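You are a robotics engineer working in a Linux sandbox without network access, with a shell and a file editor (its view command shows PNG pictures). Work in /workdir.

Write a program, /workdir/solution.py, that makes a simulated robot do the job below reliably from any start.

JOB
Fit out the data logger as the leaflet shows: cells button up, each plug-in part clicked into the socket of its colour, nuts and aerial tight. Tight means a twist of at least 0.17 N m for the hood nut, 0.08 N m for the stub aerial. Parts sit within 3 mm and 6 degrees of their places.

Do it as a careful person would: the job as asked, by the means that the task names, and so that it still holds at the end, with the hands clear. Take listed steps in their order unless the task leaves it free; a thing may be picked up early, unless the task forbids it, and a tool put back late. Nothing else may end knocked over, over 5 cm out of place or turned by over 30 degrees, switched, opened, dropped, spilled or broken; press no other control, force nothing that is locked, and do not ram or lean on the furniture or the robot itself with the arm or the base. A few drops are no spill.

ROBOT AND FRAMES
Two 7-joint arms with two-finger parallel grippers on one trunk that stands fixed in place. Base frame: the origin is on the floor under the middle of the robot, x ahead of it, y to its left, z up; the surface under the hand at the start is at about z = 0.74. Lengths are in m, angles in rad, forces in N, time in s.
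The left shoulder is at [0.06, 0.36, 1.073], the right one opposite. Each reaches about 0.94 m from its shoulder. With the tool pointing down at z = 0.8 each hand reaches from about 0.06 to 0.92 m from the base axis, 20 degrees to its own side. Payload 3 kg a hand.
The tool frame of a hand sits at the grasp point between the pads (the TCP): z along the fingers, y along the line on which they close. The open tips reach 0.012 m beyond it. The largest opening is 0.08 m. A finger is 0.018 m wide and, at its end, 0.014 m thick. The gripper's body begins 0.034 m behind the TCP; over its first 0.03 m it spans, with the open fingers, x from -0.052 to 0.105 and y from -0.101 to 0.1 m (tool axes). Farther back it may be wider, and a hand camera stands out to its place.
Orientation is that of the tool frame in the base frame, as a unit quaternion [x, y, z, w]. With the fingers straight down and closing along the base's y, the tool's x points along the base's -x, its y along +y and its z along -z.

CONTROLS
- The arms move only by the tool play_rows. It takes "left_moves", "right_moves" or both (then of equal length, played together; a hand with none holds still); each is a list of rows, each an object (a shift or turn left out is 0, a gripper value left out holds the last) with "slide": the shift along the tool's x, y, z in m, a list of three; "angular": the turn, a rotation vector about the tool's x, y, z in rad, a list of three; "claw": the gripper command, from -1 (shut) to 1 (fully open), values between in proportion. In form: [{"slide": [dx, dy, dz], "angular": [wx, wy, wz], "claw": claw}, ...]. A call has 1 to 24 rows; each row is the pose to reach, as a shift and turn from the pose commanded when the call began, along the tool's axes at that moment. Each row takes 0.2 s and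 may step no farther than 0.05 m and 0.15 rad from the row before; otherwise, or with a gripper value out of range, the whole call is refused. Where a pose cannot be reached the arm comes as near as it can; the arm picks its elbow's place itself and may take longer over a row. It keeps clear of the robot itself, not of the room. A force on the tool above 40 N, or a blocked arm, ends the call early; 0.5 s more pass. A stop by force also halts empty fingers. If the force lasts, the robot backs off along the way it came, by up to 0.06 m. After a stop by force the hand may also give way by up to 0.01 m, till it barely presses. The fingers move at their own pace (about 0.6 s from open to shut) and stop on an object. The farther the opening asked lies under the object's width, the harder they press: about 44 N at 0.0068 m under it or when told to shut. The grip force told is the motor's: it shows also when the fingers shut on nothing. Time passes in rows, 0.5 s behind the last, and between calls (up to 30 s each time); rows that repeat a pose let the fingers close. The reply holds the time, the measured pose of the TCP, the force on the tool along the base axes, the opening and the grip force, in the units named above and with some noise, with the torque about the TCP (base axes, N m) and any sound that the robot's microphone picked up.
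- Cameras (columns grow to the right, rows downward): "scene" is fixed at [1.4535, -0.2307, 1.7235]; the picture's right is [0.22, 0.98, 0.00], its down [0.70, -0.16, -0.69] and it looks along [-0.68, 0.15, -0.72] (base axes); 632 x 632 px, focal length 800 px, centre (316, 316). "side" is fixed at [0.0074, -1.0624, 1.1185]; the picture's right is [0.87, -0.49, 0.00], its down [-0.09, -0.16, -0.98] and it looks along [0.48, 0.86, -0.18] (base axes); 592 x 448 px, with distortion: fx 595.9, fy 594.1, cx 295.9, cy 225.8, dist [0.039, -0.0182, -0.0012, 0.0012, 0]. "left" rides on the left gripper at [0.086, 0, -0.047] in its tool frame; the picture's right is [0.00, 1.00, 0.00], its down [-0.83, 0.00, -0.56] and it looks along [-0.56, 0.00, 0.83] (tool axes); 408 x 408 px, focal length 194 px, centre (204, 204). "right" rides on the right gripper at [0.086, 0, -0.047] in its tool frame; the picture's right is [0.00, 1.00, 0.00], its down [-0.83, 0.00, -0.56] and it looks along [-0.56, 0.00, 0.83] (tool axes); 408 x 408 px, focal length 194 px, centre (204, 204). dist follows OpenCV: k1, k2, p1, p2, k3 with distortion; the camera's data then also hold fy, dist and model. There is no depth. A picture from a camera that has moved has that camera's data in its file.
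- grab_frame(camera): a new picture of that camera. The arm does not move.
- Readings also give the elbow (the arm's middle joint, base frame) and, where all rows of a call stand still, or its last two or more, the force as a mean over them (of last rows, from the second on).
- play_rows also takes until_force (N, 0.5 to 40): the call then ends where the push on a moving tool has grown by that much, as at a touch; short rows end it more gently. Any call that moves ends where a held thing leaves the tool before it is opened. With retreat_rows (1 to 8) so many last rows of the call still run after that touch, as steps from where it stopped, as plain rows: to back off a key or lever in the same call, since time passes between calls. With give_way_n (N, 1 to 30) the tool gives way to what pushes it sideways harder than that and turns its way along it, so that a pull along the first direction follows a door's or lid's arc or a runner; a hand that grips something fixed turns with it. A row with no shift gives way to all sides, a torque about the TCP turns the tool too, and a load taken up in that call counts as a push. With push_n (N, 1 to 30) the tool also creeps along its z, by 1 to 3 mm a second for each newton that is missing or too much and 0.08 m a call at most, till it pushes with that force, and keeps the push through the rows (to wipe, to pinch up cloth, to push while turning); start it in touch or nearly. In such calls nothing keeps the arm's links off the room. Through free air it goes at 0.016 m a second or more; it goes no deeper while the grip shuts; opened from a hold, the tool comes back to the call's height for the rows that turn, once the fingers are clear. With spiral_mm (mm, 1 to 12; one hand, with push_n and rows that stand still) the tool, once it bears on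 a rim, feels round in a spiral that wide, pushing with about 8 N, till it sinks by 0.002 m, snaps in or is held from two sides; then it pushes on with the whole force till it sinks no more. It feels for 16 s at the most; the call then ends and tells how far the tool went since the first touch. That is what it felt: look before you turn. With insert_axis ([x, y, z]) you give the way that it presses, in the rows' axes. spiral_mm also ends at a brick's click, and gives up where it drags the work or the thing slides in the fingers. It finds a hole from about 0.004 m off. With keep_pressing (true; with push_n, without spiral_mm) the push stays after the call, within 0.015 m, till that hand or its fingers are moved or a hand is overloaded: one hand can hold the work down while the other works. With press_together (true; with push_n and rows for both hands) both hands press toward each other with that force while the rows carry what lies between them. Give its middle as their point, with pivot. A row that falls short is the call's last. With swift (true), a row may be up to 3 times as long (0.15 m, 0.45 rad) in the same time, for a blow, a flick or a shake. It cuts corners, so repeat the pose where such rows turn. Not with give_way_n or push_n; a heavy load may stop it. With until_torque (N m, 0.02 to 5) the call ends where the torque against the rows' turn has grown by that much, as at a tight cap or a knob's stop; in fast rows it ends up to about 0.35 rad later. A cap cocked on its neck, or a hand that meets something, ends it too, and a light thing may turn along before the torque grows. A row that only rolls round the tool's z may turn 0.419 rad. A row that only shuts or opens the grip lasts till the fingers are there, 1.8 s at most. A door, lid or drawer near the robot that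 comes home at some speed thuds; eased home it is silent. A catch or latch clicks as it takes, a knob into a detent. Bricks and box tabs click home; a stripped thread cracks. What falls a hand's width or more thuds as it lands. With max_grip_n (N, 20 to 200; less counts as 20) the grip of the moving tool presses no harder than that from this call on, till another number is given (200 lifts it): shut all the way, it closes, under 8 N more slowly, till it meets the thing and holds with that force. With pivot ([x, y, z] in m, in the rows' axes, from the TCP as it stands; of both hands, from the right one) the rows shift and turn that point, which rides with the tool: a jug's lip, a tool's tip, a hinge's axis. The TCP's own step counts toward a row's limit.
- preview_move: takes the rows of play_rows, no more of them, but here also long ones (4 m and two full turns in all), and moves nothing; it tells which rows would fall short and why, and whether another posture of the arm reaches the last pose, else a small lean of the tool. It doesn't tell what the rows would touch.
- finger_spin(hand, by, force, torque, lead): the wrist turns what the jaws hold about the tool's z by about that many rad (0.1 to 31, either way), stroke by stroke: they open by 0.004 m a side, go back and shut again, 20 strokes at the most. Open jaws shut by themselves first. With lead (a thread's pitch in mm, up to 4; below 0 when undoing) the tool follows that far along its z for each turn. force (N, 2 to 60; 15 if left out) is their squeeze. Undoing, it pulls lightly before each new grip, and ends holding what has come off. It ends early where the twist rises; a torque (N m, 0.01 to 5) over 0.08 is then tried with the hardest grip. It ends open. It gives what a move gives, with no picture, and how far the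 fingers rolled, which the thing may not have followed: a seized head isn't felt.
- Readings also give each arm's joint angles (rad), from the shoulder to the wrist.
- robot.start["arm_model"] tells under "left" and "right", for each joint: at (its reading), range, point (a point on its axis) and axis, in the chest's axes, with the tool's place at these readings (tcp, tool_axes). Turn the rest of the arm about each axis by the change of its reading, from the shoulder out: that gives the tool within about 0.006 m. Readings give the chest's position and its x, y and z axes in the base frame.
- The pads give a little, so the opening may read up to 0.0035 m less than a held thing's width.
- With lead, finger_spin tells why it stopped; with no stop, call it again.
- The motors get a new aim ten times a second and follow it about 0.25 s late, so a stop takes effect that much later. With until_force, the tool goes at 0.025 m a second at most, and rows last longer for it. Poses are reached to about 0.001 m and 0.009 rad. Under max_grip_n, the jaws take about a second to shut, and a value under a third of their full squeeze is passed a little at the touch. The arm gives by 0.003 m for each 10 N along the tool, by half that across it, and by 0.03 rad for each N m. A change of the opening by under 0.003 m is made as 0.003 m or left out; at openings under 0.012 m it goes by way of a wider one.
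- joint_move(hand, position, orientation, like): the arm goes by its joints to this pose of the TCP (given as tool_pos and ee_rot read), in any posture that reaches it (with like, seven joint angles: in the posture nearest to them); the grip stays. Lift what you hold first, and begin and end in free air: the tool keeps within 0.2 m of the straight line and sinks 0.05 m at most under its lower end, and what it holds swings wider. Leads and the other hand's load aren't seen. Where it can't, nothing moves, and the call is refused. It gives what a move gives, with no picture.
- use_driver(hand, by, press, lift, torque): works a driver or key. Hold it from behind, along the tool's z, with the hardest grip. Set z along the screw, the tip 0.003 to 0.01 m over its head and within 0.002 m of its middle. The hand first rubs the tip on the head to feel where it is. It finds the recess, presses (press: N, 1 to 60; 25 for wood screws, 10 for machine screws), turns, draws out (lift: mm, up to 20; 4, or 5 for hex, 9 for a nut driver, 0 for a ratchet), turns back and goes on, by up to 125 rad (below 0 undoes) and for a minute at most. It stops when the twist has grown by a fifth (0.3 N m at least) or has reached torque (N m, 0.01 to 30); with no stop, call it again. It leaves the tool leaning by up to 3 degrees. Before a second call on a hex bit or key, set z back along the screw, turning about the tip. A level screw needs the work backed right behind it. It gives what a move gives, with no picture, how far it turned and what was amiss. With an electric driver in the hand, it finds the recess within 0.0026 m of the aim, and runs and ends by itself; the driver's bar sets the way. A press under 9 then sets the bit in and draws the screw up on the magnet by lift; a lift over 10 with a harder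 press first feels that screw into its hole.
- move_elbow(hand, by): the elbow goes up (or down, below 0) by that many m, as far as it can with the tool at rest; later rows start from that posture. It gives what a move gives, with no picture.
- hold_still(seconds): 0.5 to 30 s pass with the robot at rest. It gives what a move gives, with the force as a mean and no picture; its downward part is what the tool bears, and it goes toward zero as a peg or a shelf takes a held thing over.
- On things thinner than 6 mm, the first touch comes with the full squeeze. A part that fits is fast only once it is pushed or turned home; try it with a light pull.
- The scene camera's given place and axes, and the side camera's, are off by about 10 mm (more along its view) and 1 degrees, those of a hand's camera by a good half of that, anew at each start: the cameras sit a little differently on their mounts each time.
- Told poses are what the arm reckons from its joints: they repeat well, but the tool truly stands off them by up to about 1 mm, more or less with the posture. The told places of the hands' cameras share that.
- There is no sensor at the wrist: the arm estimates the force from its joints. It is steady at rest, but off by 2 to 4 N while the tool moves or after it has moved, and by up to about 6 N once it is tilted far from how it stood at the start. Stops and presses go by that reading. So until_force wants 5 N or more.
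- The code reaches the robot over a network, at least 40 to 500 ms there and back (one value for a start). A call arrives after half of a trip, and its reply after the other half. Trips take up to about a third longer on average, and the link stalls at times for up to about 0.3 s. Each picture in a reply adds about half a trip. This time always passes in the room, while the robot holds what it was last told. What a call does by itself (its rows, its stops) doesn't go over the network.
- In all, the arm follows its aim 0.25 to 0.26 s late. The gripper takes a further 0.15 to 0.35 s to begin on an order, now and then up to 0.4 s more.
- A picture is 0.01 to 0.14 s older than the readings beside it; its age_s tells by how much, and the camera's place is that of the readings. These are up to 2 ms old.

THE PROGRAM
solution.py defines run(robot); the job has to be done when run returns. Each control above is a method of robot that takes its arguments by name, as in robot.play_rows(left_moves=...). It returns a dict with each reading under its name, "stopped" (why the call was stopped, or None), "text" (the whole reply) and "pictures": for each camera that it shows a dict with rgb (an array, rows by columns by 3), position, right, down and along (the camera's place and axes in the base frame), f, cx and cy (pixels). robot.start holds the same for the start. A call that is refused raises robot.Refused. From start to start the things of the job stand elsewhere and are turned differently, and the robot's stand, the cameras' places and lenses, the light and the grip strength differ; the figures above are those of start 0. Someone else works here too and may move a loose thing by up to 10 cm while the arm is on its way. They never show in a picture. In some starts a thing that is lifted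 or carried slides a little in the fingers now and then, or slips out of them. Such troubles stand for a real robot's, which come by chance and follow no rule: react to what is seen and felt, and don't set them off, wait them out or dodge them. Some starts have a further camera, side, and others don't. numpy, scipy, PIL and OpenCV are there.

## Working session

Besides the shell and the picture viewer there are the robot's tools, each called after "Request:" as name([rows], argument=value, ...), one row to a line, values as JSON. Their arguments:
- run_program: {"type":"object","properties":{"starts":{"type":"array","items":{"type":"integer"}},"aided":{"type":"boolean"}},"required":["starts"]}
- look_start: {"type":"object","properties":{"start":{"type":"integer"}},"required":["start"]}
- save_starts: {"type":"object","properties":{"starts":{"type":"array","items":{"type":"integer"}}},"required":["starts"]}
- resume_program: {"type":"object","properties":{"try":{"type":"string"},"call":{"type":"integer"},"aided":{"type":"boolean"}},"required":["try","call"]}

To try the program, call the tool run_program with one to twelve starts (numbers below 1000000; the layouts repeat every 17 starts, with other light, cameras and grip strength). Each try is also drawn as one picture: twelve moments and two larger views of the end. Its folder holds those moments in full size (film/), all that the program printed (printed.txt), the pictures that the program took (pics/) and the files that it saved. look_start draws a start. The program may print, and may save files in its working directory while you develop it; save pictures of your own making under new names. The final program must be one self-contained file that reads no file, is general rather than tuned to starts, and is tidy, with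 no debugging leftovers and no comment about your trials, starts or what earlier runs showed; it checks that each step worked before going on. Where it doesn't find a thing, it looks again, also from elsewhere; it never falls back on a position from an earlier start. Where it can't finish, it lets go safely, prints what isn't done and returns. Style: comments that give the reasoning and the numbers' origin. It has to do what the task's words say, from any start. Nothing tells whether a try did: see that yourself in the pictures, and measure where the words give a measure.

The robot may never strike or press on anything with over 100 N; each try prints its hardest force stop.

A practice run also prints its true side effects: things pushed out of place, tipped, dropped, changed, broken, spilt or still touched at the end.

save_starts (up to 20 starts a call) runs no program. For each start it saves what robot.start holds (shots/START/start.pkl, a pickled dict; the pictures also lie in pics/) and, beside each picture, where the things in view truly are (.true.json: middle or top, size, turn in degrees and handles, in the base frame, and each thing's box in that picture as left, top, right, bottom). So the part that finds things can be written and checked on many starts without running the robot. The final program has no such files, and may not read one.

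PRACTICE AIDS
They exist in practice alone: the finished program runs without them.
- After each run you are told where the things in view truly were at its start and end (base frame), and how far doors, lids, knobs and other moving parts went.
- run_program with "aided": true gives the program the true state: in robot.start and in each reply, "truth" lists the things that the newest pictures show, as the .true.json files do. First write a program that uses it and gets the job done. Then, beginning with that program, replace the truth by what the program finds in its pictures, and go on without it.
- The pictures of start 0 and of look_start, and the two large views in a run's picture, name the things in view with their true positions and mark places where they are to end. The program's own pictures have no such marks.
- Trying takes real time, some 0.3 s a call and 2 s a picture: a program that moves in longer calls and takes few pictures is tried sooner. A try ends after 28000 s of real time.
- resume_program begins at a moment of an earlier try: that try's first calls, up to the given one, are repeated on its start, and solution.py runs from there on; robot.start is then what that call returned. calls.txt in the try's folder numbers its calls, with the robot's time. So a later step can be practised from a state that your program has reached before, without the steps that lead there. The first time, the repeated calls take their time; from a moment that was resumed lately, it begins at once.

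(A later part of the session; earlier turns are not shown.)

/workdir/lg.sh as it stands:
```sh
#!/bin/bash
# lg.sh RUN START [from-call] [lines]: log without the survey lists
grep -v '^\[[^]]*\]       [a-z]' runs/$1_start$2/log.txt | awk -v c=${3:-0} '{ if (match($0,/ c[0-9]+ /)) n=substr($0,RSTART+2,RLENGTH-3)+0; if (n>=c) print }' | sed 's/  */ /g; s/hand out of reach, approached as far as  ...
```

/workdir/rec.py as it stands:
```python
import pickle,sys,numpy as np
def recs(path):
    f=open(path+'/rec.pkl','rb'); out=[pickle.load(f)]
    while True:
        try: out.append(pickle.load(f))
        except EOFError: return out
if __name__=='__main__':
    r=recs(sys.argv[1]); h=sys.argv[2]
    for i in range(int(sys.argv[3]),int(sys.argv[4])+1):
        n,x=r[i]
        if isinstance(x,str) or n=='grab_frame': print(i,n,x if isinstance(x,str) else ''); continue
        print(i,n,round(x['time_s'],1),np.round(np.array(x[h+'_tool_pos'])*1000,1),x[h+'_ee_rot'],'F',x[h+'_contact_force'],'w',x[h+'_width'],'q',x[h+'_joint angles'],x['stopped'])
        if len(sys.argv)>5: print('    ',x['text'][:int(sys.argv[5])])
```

```bash
cd /workdir && W=170 ./lg.sh 019 33 345 9; python rec.py runs/019_start33 right 362 368 | cut -c1-215; W=170 ./lg.sh 019 41 535 9;  python rec.py runs/019_start41 right 556 561 | cut -c1-215; W=170 ./lg.sh 019 41 740 8; python rec.py runs/019_start41 right 755 760 | cut -c1-215
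```

```text
[ 631.5 c351 p76] inspect 3 white plug [ 519. -238. 755.9] q 0.47 ERR [-0. 0. -0.1] tilt 90/90 moved 0.4
[ 631.5 c351 p76] pick white plug right free cost 18.8/10.6 yaw 48 lean 29 w 17/22 at [ 527.3 -233.9 771.2]
[ 647.5 c355 p77] track white plug moved [ 0. 0.3 -0.2 -0. -0. -0.3] q 0.48 ERR [ 0. 0.3 -0.3] tilt 90/90
[ 662.2 c364 p78] track white plug moved [ 2.1 0.4 -1.6 0.1 -0.1 0.1] q 0.12 ERR [-0.2 -2.5 0.7] tilt 90/90
[ 662.2 c364 p78] track white plug moved [ 1.8 0.4 -1.4 0.1 -0.5 0.1] q 0.14 ERR [-0.3 -2. 0.7] tilt 90/90
[ 665.9 c366 p78] call play_rows {'until_force': 8} -> stopped in row 2 (right hand): the force on the tool passed its limit at 40 N (the readings are from after the stop
[ 668.3 c368 p78] parked white plug [419.1 0. 746.6] q 0.14 ERR [ 0.1 0. -29.4] tilt 90/90
[ 668.3 c368 p78] STEP white plug cpu 74
[ 685.4 c379 p81] inspect 3 white plug [419.6 1.4 746.2] q 0.40 ERR [-0.4 -0.6 0.2] tilt 90/90 moved 1.5
362 play_rows 660.9 [422.1   9.  791.6] [0.698, -0.67, -0.198, -0.155] F [-1.1, -1.8, -0.5] w 0.0164 q [0.707, 0.442, 0.089, 2.313, 1.393, 0.37, -2.15] None
363 hold_still 662.2 [422.1   9.  791.6] [0.698, -0.67, -0.198, -0.155] F [-1.1, -1.8, -0.6] w 0.0164 q [0.707, 0.442, 0.089, 2.313, 1.393, 0.37, -2.15] None
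364 grab_frame 
365 joint_move 664.2 [423.1  11.6 773.1] [0.701, -0.667, -0.199, -0.154] F [-1.3, -2.7, 0.2] w 0.0164 q [0.698, 0.499, 0.101, 2.278, 1.433, 0.361, -2.208] None
366 play_rows 665.9 [422.4  11.5 761.5] [0.701, -0.667, -0.199, -0.154] F [-2.3, -1.5, -0.7] w 0.0164 q [0.691, 0.532, 0.11, 2.26, 1.466, 0.353, -2.248] stopped in row 2 (right hand): the force on the tool passed it
367 play_rows 667.2 [422.4  11.4 761.4] [0.701, -0.667, -0.199, -0.154] F [-2.2, -1.5, -0.8] w 0.0261 q [0.689, 0.532, 0.11, 2.26, 1.466, 0.353, -2.246] None
368 play_rows 668.3 [423.   11.4 809.4] [0.701, -0.667, -0.199, -0.154] F [-2.2, -1.8, -0.6] w 0.0261 q [0.707, 0.394, 0.089, 2.334, 1.325, 0.38, -2.082] None
[1034.3 c544 p119] inspect 3 white plug [ 552.6 -272.3 755.9] q 0.46 ERR [ 0.6 -0.3 -0.1] tilt 90/90 moved 0.3
[1034.3 c544 p119] pick white plug right move cost 7.6/3.5 yaw -13 lean 0 w 25/34 at [ 552.6 -272.3 764.9]
[1045.0 c548 p120] track white plug moved [ 0.1 0.1 0.1 0. -0. 0. ] q 0.50 ERR [ 0.7 -0.2 -0. ] tilt 90/90
[1060.3 c557 p121] track white plug moved [-0.5 -0.3 -0.4 -0.2 0.1 0.1] q 0.16 ERR [ 0.6 0. -0.5] tilt 90/90
[1060.3 c557 p121] track white plug moved [-0.5 -0.3 -0.4 -0.2 0.9 0.1] q 0.16 ERR [ 0.6 0. -0.5] tilt 90/90
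[1064.4 c559 p121] call play_rows {'until_force': 8} -> stopped in row 2 (right hand): the force on the tool passed its limit at 40 N (the readings are from after the sto
[1067.3 c561 p121] parked white plug [420.4 60.1 746. ] q 0.16 ERR [ 0.4 1.1 -31. ] tilt 90/90
[1067.3 c561 p121] STEP white plug cpu 92
[1085.5 c572 p124] inspect 3 white plug [419.4 60.1 745.8] q 0.40 ERR [-0.6 0.1 -0.2] tilt 90/90 moved 1.0
556 hold_still 1060.3 [420.4  59.6 785.1] [0.387, 0.922, 0.0, 0.001] F [-2.0, 2.0, 0.5] w 0.0241 q [0.887, 0.522, -0.023, 2.187, 0.024, 0.435, 1.639] None
557 grab_frame 
558 joint_move 1062.6 [420.2  60.8 767.1] [0.383, 0.924, 0.0, 0.0] F [-1.5, 1.7, -1.0] w 0.0241 q [0.885, 0.567, -0.019, 2.171, 0.024, 0.401, 1.632] None
559 play_rows 1064.4 [420.2  60.7 754.6] [0.383, 0.924, 0.0, 0.0] F [-0.4, 1.5, 0.8] w 0.0241 q [0.885, 0.599, -0.019, 2.161, 0.026, 0.38, 1.63] stopped in row 2 (right hand): the force on the tool passed its limit 
560 play_rows 1066.1 [420.1  60.5 754.5] [0.383, 0.924, 0.0, 0.001] F [-0.5, 1.3, 0.7] w 0.0341 q [0.885, 0.6, -0.019, 2.161, 0.026, 0.38, 1.63] None
561 play_rows 1067.3 [420.5  60.4 802.4] [0.383, 0.924, 0.001, 0.0] F [-0.1, 1.2, -1.1] w 0.0341 q [0.89, 0.48, -0.024, 2.196, 0.024, 0.466, 1.632] None
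[1423.1 c743 p150] inspect 3 radio module [ 653. -351.8 755.3] q 0.37 ERR [-0. 0.2 -0.7] tilt 90/90 moved 1.5
[1423.1 c743 p150] pick radio module right move cost 6.7/2.5 yaw 102 lean 0 w 36/45 at [ 653. -351.8 764.3]
[1432.0 c747 p151] track radio module moved [-0.1 0.7 -0.1 0. 0. -0.1] q 0.37 ERR [-0.1 0.9 -0.9] tilt 90/90
[1453.6 c756 p152] track radio module moved [-0.1 -0.2 -0.2 -0.1 0.1 0. ] q 0.33 ERR [ 0.7 -0.2 -0.6] tilt 90/90
[1453.6 c756 p152] track radio module moved [-0.2 -0.2 0.1 -0.1 -1.5 0. ] q 0.28 ERR [ 0.8 -0.3 -0.9] tilt 90/90
[1457.6 c758 p152] call play_rows {'until_force': 8} -> stopped in row 2 (right hand): the force on the tool passed its limit at 40 N (the readings are from after the sto
[1460.3 c760 p152] parked radio module [420.3 59.8 745.6] q 0.28 ERR [ 0.3 -0.2 -31.4] tilt 90/90
[1460.3 c760 p152] STEP radio module cpu 111
755 hold_still 1453.6 [420.7  60.  785.2] [0.384, 0.923, 0.001, 0.001] F [-1.2, 0.9, 0.1] w 0.035 q [0.887, 0.522, -0.023, 2.187, 0.023, 0.431, 1.635] None
756 grab_frame 
757 joint_move 1455.8 [420.7  60.3 767.2] [0.38, 0.925, 0.0, 0.001] F [-0.2, 1.6, 0.0] w 0.035 q [0.885, 0.567, -0.021, 2.171, 0.023, 0.401, 1.627] None
758 play_rows 1457.6 [420.3  60.  754.4] [0.384, 0.923, 0.0, 0.001] F [-0.8, 1.1, 0.2] w 0.035 q [0.887, 0.599, -0.021, 2.162, 0.026, 0.379, 1.634] stopped in row 2 (right hand): the force on the tool passed its lim
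759 play_rows 1459.2 [420.4  60.  754.2] [0.384, 0.923, 0.0, 0.001] F [-0.7, 1.1, -0.1] w 0.045 q [0.887, 0.6, -0.021, 2.162, 0.028, 0.38, 1.632] None
760 play_rows 1460.3 [420.9  59.8 802. ] [0.384, 0.923, 0.0, 0.001] F [-0.7, 0.7, -0.9] w 0.045 q [0.892, 0.48, -0.028, 2.196, 0.024, 0.464, 1.635] None
```

```bash
cd /workdir && cat v/o1.txt v/o2.txt
```

```text
0 aerial true [0.18 0.24 0.25 0.32 0.4  0.4 ] false [0.28 0.21 0.2  0.18 0.15 0.03]
0 radio  true [0.25 0.26 0.28 0.32 0.32 0.33] false [0.28 0.21 0.19 0.19 0.18 0.17]
0 white  true [0.25 0.27 0.34 0.36 0.4  0.45] false [0.36 0.2  0.16 0.16 0.14 0.13]
0 memory true [0.25 0.39 0.42 0.44 0.44 0.46] false [0.22 0.16 0.16 0.14 0.14 0.11]
0 nut true [0.25 0.37 0.37 0.37 0.39 0.4 ] false [0.33 0.13 0.1  0.1  0.08 0.04]
bn aerial true [0.25 0.29 0.3  0.33 0.41 0.41] false [0.28 0.23 0.21 0.21 0.16 0.12]
bn radio  true [0.28 0.29 0.31 0.33 0.33 0.33] false [0.24 0.22 0.19 0.19 0.18 0.18]
bn white  true [0.24 0.29 0.37 0.4  0.41 0.43] false [0.36 0.21 0.16 0.14 0.13 0.12]
bn memory true [0.34 0.42 0.44 0.45 0.46 0.49] false [0.28 0.18 0.17 0.16 0.15 0.12]
bn nut true [0.29 0.38 0.38 0.39 0.4  0.41] false [0.36 0.12 0.12 0.12 0.11 0.1 ]
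a aerial true [0.24 0.28 0.29 0.32 0.41 0.41] false [0.29 0.25 0.22 0.18 0.16 0.11]
a radio  true [0.25 0.26 0.29 0.31 0.32 0.33] false [0.3  0.21 0.2  0.2  0.18 0.15]
a white  true [0.25 0.27 0.34 0.37 0.4  0.45] false [0.35 0.22 0.19 0.15 0.14 0.13]
a memory true [0.34 0.4  0.42 0.45 0.47 0.48] false [0.31 0.16 0.16 0.15 0.13 0.12]
a nut true [0.28 0.38 0.38 0.39 0.4  0.41] false [0.33 0.13 0.11 0.1  0.1  0.09]
cn aerial true [0.25 0.28 0.3  0.32 0.41 0.41] false [0.28 0.27 0.24 0.23 0.17 0.17]
cn radio  true [0.28 0.29 0.31 0.33 0.33 0.33] false [0.29 0.22 0.21 0.21 0.2  0.15]
cn white  true [0.25 0.29 0.37 0.4  0.42 0.43] false [0.39 0.22 0.17 0.14 0.12 0.12]
cn memory true [0.38 0.42 0.44 0.45 0.46 0.5 ] false [0.32 0.23 0.2  0.19 0.13 0.13]
cn nut true [0.28 0.37 0.38 0.39 0.4  0.41] false [0.32 0.19 0.17 0.13 0.11 0.1 ]
```

```bash
cd /workdir && W=250 ./lg.sh 019 39 980 30; python rec.py runs/019_start39 left 998 1017 | cut -c1-260;  python rec.py runs/019_start39 left 1005 1006 900 | grep -v "^1" | cut -c1-900
```

```text
[1631.0 c991 p215] inspect 3 fuse [422.9 64.1 753.3] q 0.37 ERR [ 1.9 3.1 -4.7] tilt 0/90 moved 6.3
[1631.0 c991 p215] pick fuse left fit cost 0.6/0.0 yaw -142 lean 0 w 12/21 at [422.9 64.1 765.7]
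[1639.1 c995 p216] track fuse moved [-0. 0.9 -0. 0. 0. -0.6] q 0.34 ERR [ 1.9 4. -4.7] tilt 0/90
[1651.9 c1004 p217] track fuse moved [-0.5 -0.1 -0.2 -0. 0. -0. ] q 0.34 ERR [ 0.1 3. -4. ] tilt 0/90
[1651.9 c1004 p217] track fuse moved [ 1.2 -0.1 0.2 -0. -0.3 -0. ] q 0.37 ERR [ 0.1 4.7 -4.4] tilt 1/90
[1653.7 c1005 p217] TROUBLE in insert : the left arm fell short
[1653.7 c1005 p217] SKIPPED fuse
[1654.9 c1006 p217] TROUBLE in travel : the left arm fell short
[1661.2 c1011 p218] track fuse moved [ 2.4 0. -0.1 0. 0.1 -0. ] q 0.16 ERR [ 5.6 0.1 -3.9] tilt 0/90
[1661.2 c1011 p218] track fuse moved [ 2.5 0. -0.1 0. 1.5 0. ] q 0.17 ERR [ 5.7 0.1 -3.9] tilt 1/90
[1664.3 c1013 p218] call play_rows {'until_force': 8} -> stopped in row 2 (left hand): the force on the tool changed by as much as was asked; the commanded pose now lies on the row's line, as far along as the tool got [] [418.3 59.4 765.8] F [-0.1, 0
[1666.6 c1015 p218] parked fuse [420.2 59.5 753.6] q 0.17 ERR [ 3.2 -0.5 -31.4] tilt 0/90
[1672.3 c1017 p218] END cpu 170
998 play_rows 1643.9 [422.6  64.9 765.9] [0.949, 0.314, -0.003, 0.001] F [-0.1, -0.9, 0.2] w 0.0122 q [0.614, 0.431, 0.054, 2.466, -0.063, 0.248, -1.778] None
999 play_rows 1645.6 [422.7  64.6 791.4] [0.949, 0.314, -0.003, 0.001] F [0.2, 0.8, 0.4] w 0.0122 q [0.602, 0.356, 0.068, 2.484, -0.058, 0.304, -1.782] None
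1000 play_rows 1646.8 [422.8  64.2 799.5] [0.949, 0.314, -0.003, 0.001] F [0.1, -0.3, -0.5] w 0.0122 q [0.597, 0.332, 0.073, 2.489, -0.054, 0.325, -1.784] None
1001 joint_move 1648.7 [573.5  70.5 848.6] [0.707, 0.707, 0.002, -0.002] F [-0.4, -0.6, -0.1] w 0.0122 q [0.531, 0.452, -0.016, 2.072, 0.003, 0.62, -1.058] None
1002 play_rows 1650.6 [572.1  70.4 819.9] [0.708, 0.707, -0.003, 0.002] F [-0.5, -0.1, 0.3] w 0.0122 q [0.517, 0.51, -0.002, 2.072, 0.017, 0.557, -1.073] None
1003 hold_still 1651.9 [572.2  70.6 820.2] [0.708, 0.707, -0.003, 0.002] F [-0.6, -0.1, 0.4] w 0.0122 q [0.517, 0.51, -0.003, 2.072, 0.016, 0.557, -1.073] None
1004 grab_frame 
1005 play_rows 1653.7 [573.7  70.7 816.3] [0.708, 0.706, 0.0, 0.003] F [-3.4, 2.0, 12.8] w 0.0122 q [0.518, 0.52, -0.005, 2.068, 0.009, 0.548, -1.068] None
1006 play_rows 1654.9 [572.6  70.9 840.2] [0.708, 0.706, 0.002, -0.001] F [-0.2, 0.0, -1.1] w 0.0122 q [0.522, 0.468, -0.007, 2.075, 0.0, 0.599, -1.058] None
1007 play_rows 1656.1 [573.1  71.4 850.3] [0.708, 0.706, 0.002, -0.001] F [0.9, 0.1, -0.2] w 0.0122 q [0.518, 0.447, -0.007, 2.075, 0.0, 0.62, -1.059] None
1008 joint_move 1658.9 [420.9  59.7 796.5] [1.0, -0.001, -0.001, 0.0] F [-0.1, -0.1, 0.5] w 0.0122 q [0.677, 0.344, 0.014, 2.482, -0.014, 0.318, -2.44] None
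1009 play_rows 1660.0 [420.7  60.  793.2] [1.0, 0.0, -0.001, -0.001] F [-0.1, -0.6, 0.6] w 0.0122 q [0.677, 0.353, 0.014, 2.48, -0.016, 0.311, -2.436] None
1010 hold_still 1661.2 [420.7  60.  793.3] [1.0, 0.0, -0.001, -0.001] F [-0.2, -0.6, 0.6] w 0.0122 q [0.677, 0.351, 0.014, 2.48, -0.016, 0.312, -2.436] None
1011 grab_frame 
1012 joint_move 1662.8 [418.1  59.4 775.5] [1.0, 0.0, -0.001, -0.001] F [-0.8, 0.2, 1.7] w 0.0122 q [0.679, 0.403, 0.016, 2.473, -0.023, 0.269, -2.428] None
1013 play_rows 1664.3 [418.3  59.4 765.8] [1.0, 0.0, -0.001, -0.001] F [-0.1, 0.9, 1.4] w 0.0122 q [0.675, 0.431, 0.017, 2.466, -0.028, 0.246, -2.424] stopped in row 2 (left hand): the force on the tool changed by as much as was asked; the commanded pose now l
1014 play_rows 1665.7 [418.4  59.4 765.8] [1.0, 0.0, -0.001, -0.001] F [-0.2, 0.7, 1.3] w 0.022 q [0.675, 0.431, 0.017, 2.466, -0.028, 0.246, -2.424] None
1015 play_rows 1666.6 [418.1  60.8 813.8] [1.0, 0.0, -0.001, -0.001] F [-1.2, 0.6, 1.2] w 0.022 q [0.656, 0.288, 0.035, 2.501, -0.03, 0.354, -2.424] None
1016 play_rows 1668.6 [418.1  60.5 814. ] [1.0, 0.0, -0.001, -0.001] F [-1.0, 0.2, 0.4] w 0.0799 q [0.656, 0.288, 0.037, 2.499, -0.028, 0.358, -2.426] None
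1017 joint_move 1672.3 [339.8 469.7 999.6] [-0.001, 1.0, 0.001, 0.0] F [0.7, -0.2, -0.1] w 0.0799 q [-0.372, -0.723, -0.002, 2.918, -0.003, 0.946, -0.368] None
     time_s: 1653.7
left_tool_pos: [0.5737, 0.0707, 0.8163]
left_ee_rot: [0.708, 0.706, 0.0, 0.003]
left_contact_force: [-3.4, 2.0, 12.8]
left_wrist_torque: [-0.14, 0.18, -0.05]
left_width: 0.0122
left_gripper_force: 38.5
left_joint angles: [0.518, 0.52, -0.005, 2.068, 0.009, 0.548, -1.068]
left_elbow: [0.2592, 0.2471, 1.3061]
right_tool_pos: [0.3396, -0.4701, 1.0011]
right_ee_rot: [-0.001, 1.0, -0.001, 0.001]
right_contact_force: [1.8, -0.9, 0.6]
right_wrist_torque: [0.08, 0.28, 0.1]
right_width: 0.0799
right_gripper_force: 0.2
right_joint angles: [-0.368, -0.726, -0.007, 2.918, -0.007, 0.948, -0.37]
right_elbow: [-0.0778, -0.3071, 1.3639]
left joints allow a turn about the tool's z of: [3.142, -3.84]
chest position: [-0.0003, -0.0002, 1.073]
chest axes: [[1.0, 0.0, 0.0003], [0.0, 1.0, 0.0], [-0.0003, 0.0, 1.0]]
     time_s: 1654.9
left_tool_pos: [0.5726, 0.0709, 0.8402]
left_ee_rot: [0.708, 0.706, 0.002, -0.001]
left_contact_force: [-0.2, 0.0, -1.1]
left_wrist_torque: [-0.06, 0.09, -0.02]
left_width: 0.0122
left_gripper_force: 38.2
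left_joint angles: [0.522, 0.468, -0.007, 2.075, 0.0, 0.599, -1.058]
left_elbow: [0.2479, 0.253, 1.318]
right_tool_pos: [0.3399, -0.4701, 1.0009]
right_ee_rot: [-0.001, 1.0, -0.001, 0.001]
right_contact_force: [2.1, -0.7, 0.6]
right_wrist_torque: [0.05, 0.3, 0.06]
right_width: 0.0799
right_gripper_force: 0.1
right_joint angles: [-0.368, -0.726, -0.007, 2.918, -0.007, 0.948, -0.37]
right_elbow: [-0.0778, -0.3071, 1.3639]
left joints allow a turn about the tool's z of: [3.142, -3.84]
chest position: [0.0001, -0.0002, 1.073]
chest axes: [[1.0, 0.0, -0.0001], [0.0, 1.0, 0.0], [0.0001, 0.0, 1.0]]
```

```bash
cd /workdir && ls src && wc -l src/*.py && cat src/a_maths.py src/b_solids.py src/c_kit.py
```

```text
a_maths.py
b_solids.py
c_kit.py
d_vision.py
e_arms.py
f_calib.py
g_search.py
h_plans.py
i_shop.py
j_job.py
    93 src/a_maths.py
   181 src/b_solids.py
   156 src/c_kit.py
   178 src/d_vision.py
   240 src/e_arms.py
    54 src/f_calib.py
   390 src/g_search.py
   301 src/h_plans.py
   263 src/i_shop.py
   399 src/j_job.py
  2255 total
import itertools
from contextlib import suppress
from functools import cached_property, lru_cache, partial

import cv2
import numpy as np
from scipy.spatial.transform import Rotation

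MM = 0.001
DEG = np.pi / 180
X, Y, Z = np.eye(3)


# ---------------------------------------------------------------- rigid motions

def unit(v):
    return v / (np.linalg.norm(v, axis=-1, keepdims=True) + 1e-12)


def turn(vector):
    """Rotation matrix of a rotation vector."""
    return cv2.Rodrigues(np.asarray(vector, float))[0]


def turn_of(matrix):
    """Rotation vector of a rotation matrix."""
    return Rotation.from_matrix(matrix[:3, :3]).as_rotvec()


def frame(place=(0, 0, 0), axes=None):
    pose = np.eye(4)
    pose[:3, 3] = place
    if axes is not None:
        pose[:3, :3] = axes
    return pose


def shift(x=0.0, y=0.0, z=0.0):
    return frame((x, y, z))


def spin(vector):
    return frame(axes=turn(vector))


def inverse(pose):
    return frame(-pose[:3, :3].T @ pose[:3, 3], pose[:3, :3].T)


def carry(pose, points):
    return np.asarray(points) @ pose[:3, :3].T + pose[:3, 3]


def nudged(pose, step):
    """The pose shifted by step[:3] and turned about its own origin by step[3:], in base axes."""
    return frame(pose[:3, 3] + step[:3], turn(step[3:]) @ pose[:3, :3])


def difference(goal, pose):
    """The step that nudges pose onto goal."""
    return np.r_[goal[:3, 3] - pose[:3, 3], turn_of(goal[:3, :3] @ pose[:3, :3].T)]


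def distance(a, b):
    return np.linalg.norm(a[:3, 3] - b[:3, 3])


def angle_between(a, b):
    return np.arccos(np.clip(unit(a) @ unit(b), -1, 1))


def swing(a, b):
    """The least rotation that takes direction a to direction b."""
    return turn(unit(np.cross(a, b)) * angle_between(a, b))


def heading(v):
    return np.arctan2(v[1], v[0])


def wrapped(angle):
    return (angle + np.pi) % (2 * np.pi) - np.pi


# Fingers down, closing along the base's y, the hand camera on the robot's side.
DOWN = np.diag([-1.0, 1.0, -1.0])


def hand_pose(place, yaw=0.0, pitch=0.0):
    """A downward hand; positive pitch turns its camera toward looking straight down."""
    return frame(place, turn(yaw * Z) @ turn(pitch * Y) @ DOWN)




# ---------------------------------------------------------------- solids and shapes

class Solid:
    """A convex piece between two outlines with equally many corners (given in mm).

    A mark is only the upper outline, such as the rim of a hole. A plain solid takes up room,
    but its edges are not looked for.
    """

    def __init__(self, lower, upper, colour, smooth=False, plain=False, mark=False):
        self.lower, self.upper = np.array(lower, float) * MM, np.array(upper, float) * MM
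        self.colour, self.smooth, self.plain, self.mark = colour, smooth, plain, mark
        self.corners = np.vstack([self.lower, self.upper])
        self.middle = self.corners.mean(0)
        self.radius = np.linalg.norm(self.corners - self.middle, axis=1).max()
        along = np.roll(self.lower, -1, 0) - self.lower
        cap = np.cross(along[0], along[1])
        normals = unit(np.vstack([np.cross(along, self.upper - self.lower), cap, cap]))
        on_face = np.vstack([self.lower, self.lower[0], self.upper[0]])
        outward = np.sign(np.sum(normals * (on_face - self.middle), 1))
        self.normals = normals * outward[:, None]
        self.offsets = np.sum(self.normals * on_face, 1)

    def edges(self):
        """Each edge as (from, to, one face, other face, only seen as a silhouette)."""
        n = len(self.lower)
        for i in range(n):
            j = (i + 1) % n
            yield self.upper[i], self.upper[j], i, n + 1, False
            if not self.mark:
                yield self.lower[i], self.lower[j], i, n, False
                yield self.lower[i], self.upper[i], i, (i - 1) % n, self.smooth

    def skin(self, spacing):
        """Points spread over the faces, each with its normal and the area it stands for."""
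        n = len(self.lower)
        quads = [(self.lower[i], self.lower[(i + 1) % n], self.upper[i], self.upper[(i + 1) % n], i)
                 for i in range(n)]
        for face, rim in ((n, self.lower), (n + 1, self.upper)):
            hub = rim.mean(0)
            quads += ([(hub, hub, rim[i], rim[(i + 2) % n], face) for i in range(0, n, 2)]
                      if self.smooth else [(rim[0], rim[1], rim[3], rim[2], face)])
        for a, b, c, d, face in quads:
            for v in spread(np.linalg.norm(c - a), spacing):
                left, right = a + v * (c - a), b + v * (d - b)
                across = spread(np.linalg.norm(right - left), spacing)
                count = len(across) * len(spread(np.linalg.norm(c - a), spacing))
                area = np.linalg.norm(np.cross(right - left, c - a)) / count
                for u in across:
                    yield np.r_[left + u * (right - left), self.normals[face], area]

    def gap(self, points):
        """How far the points lie outside (below 0: inside); a little short near corners."""
        return (points @ self.normals.T - self.offsets).max(-1)

    def hides(self, points, eye):
        """Which points lie behind or inside this solid, as seen from the eye."""
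        height = points @ self.normals.T - self.offsets + 0.25 * MM
        rate = (eye - points) @ self.normals.T
        crossing = -height / np.where(abs(rate) < 1e-12, 1e-12, rate)
        enters = np.where(rate < 0, crossing, 0).max(1)
        leaves = np.where(rate >= 0, crossing, 1).min(1)
        return leaves > np.maximum(enters, 0)


def spread(length, spacing):
    """Fractions of a length, evenly spread and about that far apart."""
    count = max(1, round(length / spacing))
    return (np.arange(count) + 0.5) / count


def box(x, y, z, colour, at=(0, 0), foot=None, foot_at=None, **flags):
    """A block x by y from z[0] up to z[1]; foot is its lower outline where that differs."""
    def outline(size, middle, height):
        return [(middle[0] + i * size[0] / 2, middle[1] + j * size[1] / 2, height)
                for i, j in ((-1, -1), (1, -1), (1, 1), (-1, 1))]
    return Solid(outline(foot or (x, y), foot_at or at, z[0]), outline((x, y), at, z[1]),
                 colour, **flags)


def rod(diameter, z, colour, at=(0, 0), foot=None, **flags):
    """An upright cylinder, or a cone where the foot's diameter differs."""
    angles = np.arange(20) * np.pi / 10

    def outline(d, height):
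        r = d / 2 * 1.006  # a 20-sided outline then lies as much outside the circle as inside
        return np.c_[at[0] + r * np.cos(angles), at[1] + r * np.sin(angles), np.full(20, height)]
    return Solid(outline(foot or diameter, z[0]), outline(diameter, z[1]), colour,
                 smooth=True, **flags)


def sphere_directions(count):
    """Evenly spread directions, along a golden-angle spiral."""
    heights = 1 - 2 * (np.arange(count) + 0.5) / count
    angles, radii = np.arange(count) * np.pi * (3 - 5 ** 0.5), np.sqrt(1 - heights ** 2)
    return np.c_[radii * np.cos(angles), radii * np.sin(angles), heights]


DIRECTIONS = sphere_directions(300)


class Shape:
    """A rigid thing made of solids, with points along its edges and over its skin."""

    def __init__(self, solids, spacing=3 * MM):
        self.solids, self.spacing = [s for s in solids if not s.mark], spacing
        self.corners = np.vstack([s.corners for s in self.solids])
        self.middle = (self.corners.min(0) + self.corners.max(0)) / 2
        self.radius = np.linalg.norm(self.corners - self.middle, axis=1).max()
        rows = [np.r_[a + t * (b - a), unit(b - a), solid.normals[one], solid.normals[other],
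                      smooth, np.linalg.norm(b - a) / len(spread(np.linalg.norm(b - a), spacing / 2))]
                for solid in solids if not solid.plain
                for a, b, one, other, smooth in solid.edges()
                for t in spread(np.linalg.norm(b - a), spacing / 2)]
        rows = np.reshape(rows, (-1, 14))
        self.points, self.tangents, self.one, self.other = np.split(rows[:, :12], 4, axis=1)
        self.smooth, self.lengths = rows[:, 12] > 0, rows[:, 13]

    def gap(self, points):
        return np.min([s.gap(points) for s in self.solids], 0)

    def hides(self, points, eye):
        hidden = np.zeros(len(points), bool)
        sight = unit(points - eye)
        for solid in self.solids:
            to_middle = solid.middle - eye
            near = to_middle @ to_middle - (sight @ to_middle) ** 2 < solid.radius ** 2
            if near.any():
                hidden[near] |= solid.hides(points[near], eye)
        return hidden

    def visible_edges(self, eye):
        """Indices of the edge points seen from the eye, and which of them are silhouette."""
        sight = eye - self.points
        one, other = np.sum(sight * self.one, 1) > 0, np.sum(sight * self.other, 1) > 0
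        seen = np.flatnonzero(np.where(self.smooth, one != other, one | other))
        seen = seen[~self.hides(self.points[seen], eye)]
        return seen, (one != other)[seen]

    @cached_property
    def skin(self):
        """Outer surface: points, normals, areas and indices into COLOURS."""
        rows = np.array([np.r_[row, list(COLOURS).index(solid.colour)] for solid in self.solids
                         for row in solid.skin(self.spacing)])
        rows = rows[self.gap(rows[:, :3] + 0.1 * MM * rows[:, 3:6]) > 0]
        return rows[:, :3], rows[:, 3:6], rows[:, 6], rows[:, 7].astype(int)

    @cached_property
    def bulk(self):
        """Enough points of the shape to tell where it touches down."""
        points = self.skin[0]
        return np.vstack([self.corners, points[::1 + len(points) // (300 if self.radius > 50 * MM else 20)]])

    @cached_property
    def aspects(self):
        """What shows from each of DIRECTIONS, so that many poses can be scored at once.

        Gives a sample of skin points and one of edge points, with the area and the length that
        each point of them stands for.
        """
        points, normals, areas, _ = self.skin
        count, aspects = 64, []
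        for direction in DIRECTIONS:
            eye = self.middle + direction * max(0.15, 2 * self.radius)
            shown = np.maximum(np.sum(unit(eye - points) * normals, 1), 0) * areas
            shown[self.hides(points, eye)] = 0
            seen, outline = self.visible_edges(eye)
            # Edges between two faces of one colour are often too faint to count fully.
            lengths = np.zeros(len(self.points))
            lengths[seen] = self.lengths[seen] * np.where(outline, 1, 0.4) * np.linalg.norm(
                np.cross(self.tangents[seen], direction), axis=1)
            aspects.append((evenly(shown, count), shown.sum() / count,
                            evenly(lengths, count), lengths.sum() / count))
        return [np.array(column) for column in zip(*aspects)]


def evenly(weights, count):
    """Picks so many indices, each as often as its weight deserves."""
    return np.searchsorted(np.cumsum(weights), (np.arange(count) + 0.5) / count * weights.sum())


# ---------------------------------------------------------------- the kit and the hand
# All sizes are in mm, measured in close-up pictures. The kit's frame lies on the mat under the
# middle of the base, x toward the leaflet. A part's z is its axis, upward when it is fitted.

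CUPS = [(36, y) for y in (80, 40, 0, -40)]
RING = (36, -80)
STUDS = [(0, 111), (0, -111)]
MAT_THICKNESS = 10 * MM
TABLE_Z = 0.74   # "about", by the task; the fit of the base may move it a little

BASE = Shape(
    [box(144, 260, (0, 8), "white", plain=True)]
    + [box(14, 262, (0, 14), "white", (x, 0), plain=True) for x in (-73, 73)]
    + [box(160, 14, (0, 14), "white", (0, y), plain=True) for y in (-131, 131)]
    + [rod(33.8, (8, 22.8), "black", at) for at in CUPS]
    + [rod(27, (22, 22.8), "black", at, mark=True) for at in CUPS]
    + [rod(27.5, (8, 19), "orange", RING), rod(20.6, (18, 19), "orange", RING, mark=True)]
    + [box(47.6, 9.6, (8, 19.2), "black", (-32, y)) for y in (-91, 0, 91)]
    + [rod(4, (19, 25), "silver", (-18, y), plain=True) for y in (-91, 91)]
    + [rod(12, (8, 69), "silver", at) for at in STUDS]
    + [rod(5.8, (69, 85.5), "silver", at) for at in STUDS], spacing=5 * MM)

# Empty holders for the plug-in parts.
HOLDERS = Shape([box(12.5, length, (0, 9), "silver", at) for at, length in (
    ((-75, -210), 17.4), ((-75, -255), 17.4), ((-75, -300), 20.4), ((-20, -210), 17.4),
    ((-20, -255), 14.4), ((-20, -300), 17.4), ((35, -255), 26.4))])
# The two bars on which the board lies at first.
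RACK = Shape([box(44, 12, (0, 12), "silver", (147, y), plain=True) for y in (-60, 60)])
MAT = box(318, 718, (-10, 0), "mat", (35.5, 0))
# The table without its outermost centimetre, as its edge would pass for a part's.
TABLE = box(706, 1220, (-40, -10), "table", (-23, 80))
# The leaflet leans back by 30 degrees; slabs stand in for its slope.
LEAFLET = Shape([box(200, 430, (-10, top), "white", (313 + 0.577 * below, 0), plain=True)
                 for below, top in itertools.pairwise([*range(-10, 90, 4), *range(90, 271, 20)])])
# Other things lie on the table beyond the hood, so the hands keep 10 cm above it there.
ASIDE = box(810, 300, (-10, 90), "table", (-5, 550))
# So they do above the bench to the table's right, and they keep off the posts of the shelf.
SURROUNDINGS = Shape([ASIDE, box(700, 500, (-10, 190), "table", (-655, -865)),
                      *(box(70, 70, (-10, 700), "table", (375, y)) for y in (-535, 675))])
# The shelf hangs 0.68 m above the table, and the wrist reaches up to 0.29 m above the TCP.
HIGHEST = TABLE_Z + 0.68 - 0.29 - 0.03

# Each socket's place along the board and its length, from the board's middle.
SOCKETS = {"red": (72, 17.4), "yellow": (49, 17.4), "white": (26, 17.4), "blue": (3, 17.4),
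           "pink": (-19, 14.4), "black": (-42, 20.2), "silver": (-70, 26.3)}
SOCKET_X, SOCKET_TOP = -6, 11.2
CHIPS = [(-55.5, 12), (-9.5, 20), (30, 8), (60, 12)]
FINGER_REACH, FINGER_HALF = 12 * MM, 9 * MM


@lru_cache(maxsize=None)
def hand_shape(opening):
    """The hand in its tool frame, at an opening given in whole tenths of a millimetre."""
    solids = [box(42, 202, (-112, -34), "white", plain=True)]
    for side in (-1, 1):
        face = opening / 20
        solids += [box(18, 9, (-5, 10.3), "black", (0, side * (face + 4.7))),
                   box(18, 5, (-6, 12), "white", (0, side * (face + 11.6)), plain=True),
                   box(18, 6, (-24, -6), "white", (0, side * (face + 11.2)), foot=(22, 10),
                       foot_at=(0, side * (face + 21)), plain=True),
                   box(22, 16, (-34, -24), "white", (0, side * (face + 18)), plain=True)]
    return Shape(solids)


# What its own camera can't see of the hand: a cable box, the camera, its bracket and the wrist.
HAND_BACK = Shape([box(26, 32, (-82, -45), "black", (-40, 0), plain=True),
                   box(38, 28, (-84, -45), "black", (95, 0), plain=True),
                   box(60, 12, (-98, -66), "black", (50, 0), plain=True),
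                   box(96, 96, (-160, -112), "white", plain=True)])


class Kind:
    """A sort of loose part.

    Each of grips, foot and waists is a point of the part with the widths there along its x, y and
    z (0 where the pads may not close that way). A grip is where the TCP holds it to fit it. The
    foot is as far as a hand may cover it that passes it to the other. Waists will do to move it.
    It is recognised by its sign, which lies perch above the ground. Its first solid is its body.
    """

    def __init__(self, name, solids, grips, foot=None, waists=None, rests=(), spacing=3 * MM,
                 sign=None, perch=0):
        self.name, self.shape = name, Shape(solids, spacing)
        self.sign, self.perch = Shape(sign) if sign else self.shape, perch * MM
        self.colour, self.body = (sign or solids)[0].colour, Shape(solids[:1], spacing)
        self.is_round = all(solid.smooth for solid in solids)
        self.is_large = self.shape.radius > 50 * MM
        self.is_pale = self.colour in ("white", "silver")
        self.holds = {role: np.array(stations) * MM for role, stations in
                      dict(fit=grips, give=[foot] if foot else [], move=waists or grips).items()}
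        self.rests = [np.eye(3)] + [turn(np.array(rest) * DEG) for rest in rests]

    def lean(self, up):
        """The angle from the nearest way of lying still, given "up" in the part's own axes."""
        if self.is_round:
            return np.min([abs(np.arccos(np.clip(up[..., 2], -1, 1)) - np.arccos(rest[2, 2]))
                           for rest in self.rests], 0)
        return np.arccos(np.clip(np.max([abs(up @ rest[2]) for rest in self.rests], 0), -1, 1))


def station(z, widths, at=(0, 0)):
    return (*at, z), (*widths, 0, 0)[:3]


def plug_in(name, colour, width, length, tongue="grey"):
    """A plug or module: a body 12 mm thick on a tongue."""
    shoulder = TONGUE - length / 2
    solids = [box(width - 0.3, 11.6, (shoulder, length / 2), colour),
              box(width - 5, 6, (-length / 2, shoulder), tongue)]
    # The fingertips, 12 mm beyond the TCP, stay 3 mm above the socket.
    return Kind(name, solids, [station(shoulder + 15, (0, 12))], station(shoulder - 1.5, (width - 5, 6)),
                [station(TONGUE / 2, (width, 12)), station(0, (0, 0, length))],
                rests=(ON_FACE, ON_SIDE, ON_HEAD))


TONGUE = 8.4
ON_FACE, ON_SIDE, ON_HEAD = (90, 0, 0), (0, 90, 0), (180, 0, 0)
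PLUGS = [plug_in(f"{colour} plug", colour, 16, 25) for colour in ("blue", "white", "yellow", "red")]
MODULES = [plug_in("radio module", "silver", 25, 36), plug_in("memory module", "black", 19, 32),
           plug_in("fuse", "pink", 13, 22, tongue="gold")]
CELL = Kind("cell", [rod(26, (-25, 10.3), "purple"), rod(26, (10.3, 21.5), "white"),
                     rod(24, (21.5, 22.5), "white", foot=26), rod(8, (22.5, 25), "silver")],
            [station(21, (26,))], station(3, (26,)),
            [station(0, (26, 0, 50)), station(12, (26,)), station(-12, (26,))], rests=(ON_FACE, ON_HEAD))
CANISTER = Kind("desiccant canister", [rod(19.8, (-18, 9.7), "orange"), rod(20, (9.7, 17.6), "white")],
                [station(17, (20,))], station(0, (20,)),
                [station(0, (20, 0, 36)), station(8, (20,))], rests=(ON_FACE, ON_HEAD))
NUT = Kind("nut", [rod(14.6, (-10, -1), "black"), rod(25, (-1, 9.8), "black"),
                   rod(6, (9, 9.8), "black", mark=True)],
           [station(10, (24,))], station(-2.5, (14.5,)),
           [station(4.5, (24,)), station(0, (0, 0, 20))], rests=(ON_FACE, ON_HEAD))
AERIAL = Kind("aerial", [rod(23, (-33, -19.5), "black"), rod(16, (-19.5, -16.5), "black", foot=23),
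                         rod(11.8, (-16.5, 31), "black", foot=16),
                         rod(6, (31, 34), "black", foot=11.8, plain=True)],
              [station(19, (13,))], station(2.5, (15.5,)),
              [station(-5, (15.5,)), station(8, (14,)), station(-26, (23,)), station(0.5, (0, 0, 67))],
              rests=(ON_FACE, (96, 0, 0)))
# The board is held by any of its sockets.
BOARD = Kind("circuit board",
             [box(50.4, 194, (0, 2), "green")]
             + [box(12.5, length, (2, SOCKET_TOP), colour, (SOCKET_X, y))
                for colour, (y, length) in SOCKETS.items()]
             + [box(10, length, (2, 2.3), "black", (15, y), plain=True) for y, length in CHIPS]
             + [rod(5.7, (1, 2), "black", (14, y), mark=True) for y in (-91, 91)],
             [station(16, (12.5,), (SOCKET_X, y)) for y, _ in SOCKETS.values()], spacing=4 * MM)
# The hood is held by the block on it and known by that and the white round it, as its walls
# are see-through and make poor edges.
HOOD_BLOCK = [box(24, 54.3, (65, 82.4), "black"), rod(7.5, (82.4, 92.4), "gold")]
HOOD = Kind("hood",
            [box(144, 260, (64, 65), "white", plain=True), box(144, 260, (0, 64), "clear", plain=True),
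             box(144, 260, (64, 65), "white", mark=True)]
            + HOOD_BLOCK + [rod(7.8, (64, 65), "black", at, mark=True) for at in STUDS],
            [station(79.5, (25,))], spacing=6 * MM, perch=64,
            sign=HOOD_BLOCK + [box(48, 78, (64, 65), "white", plain=True)])
```

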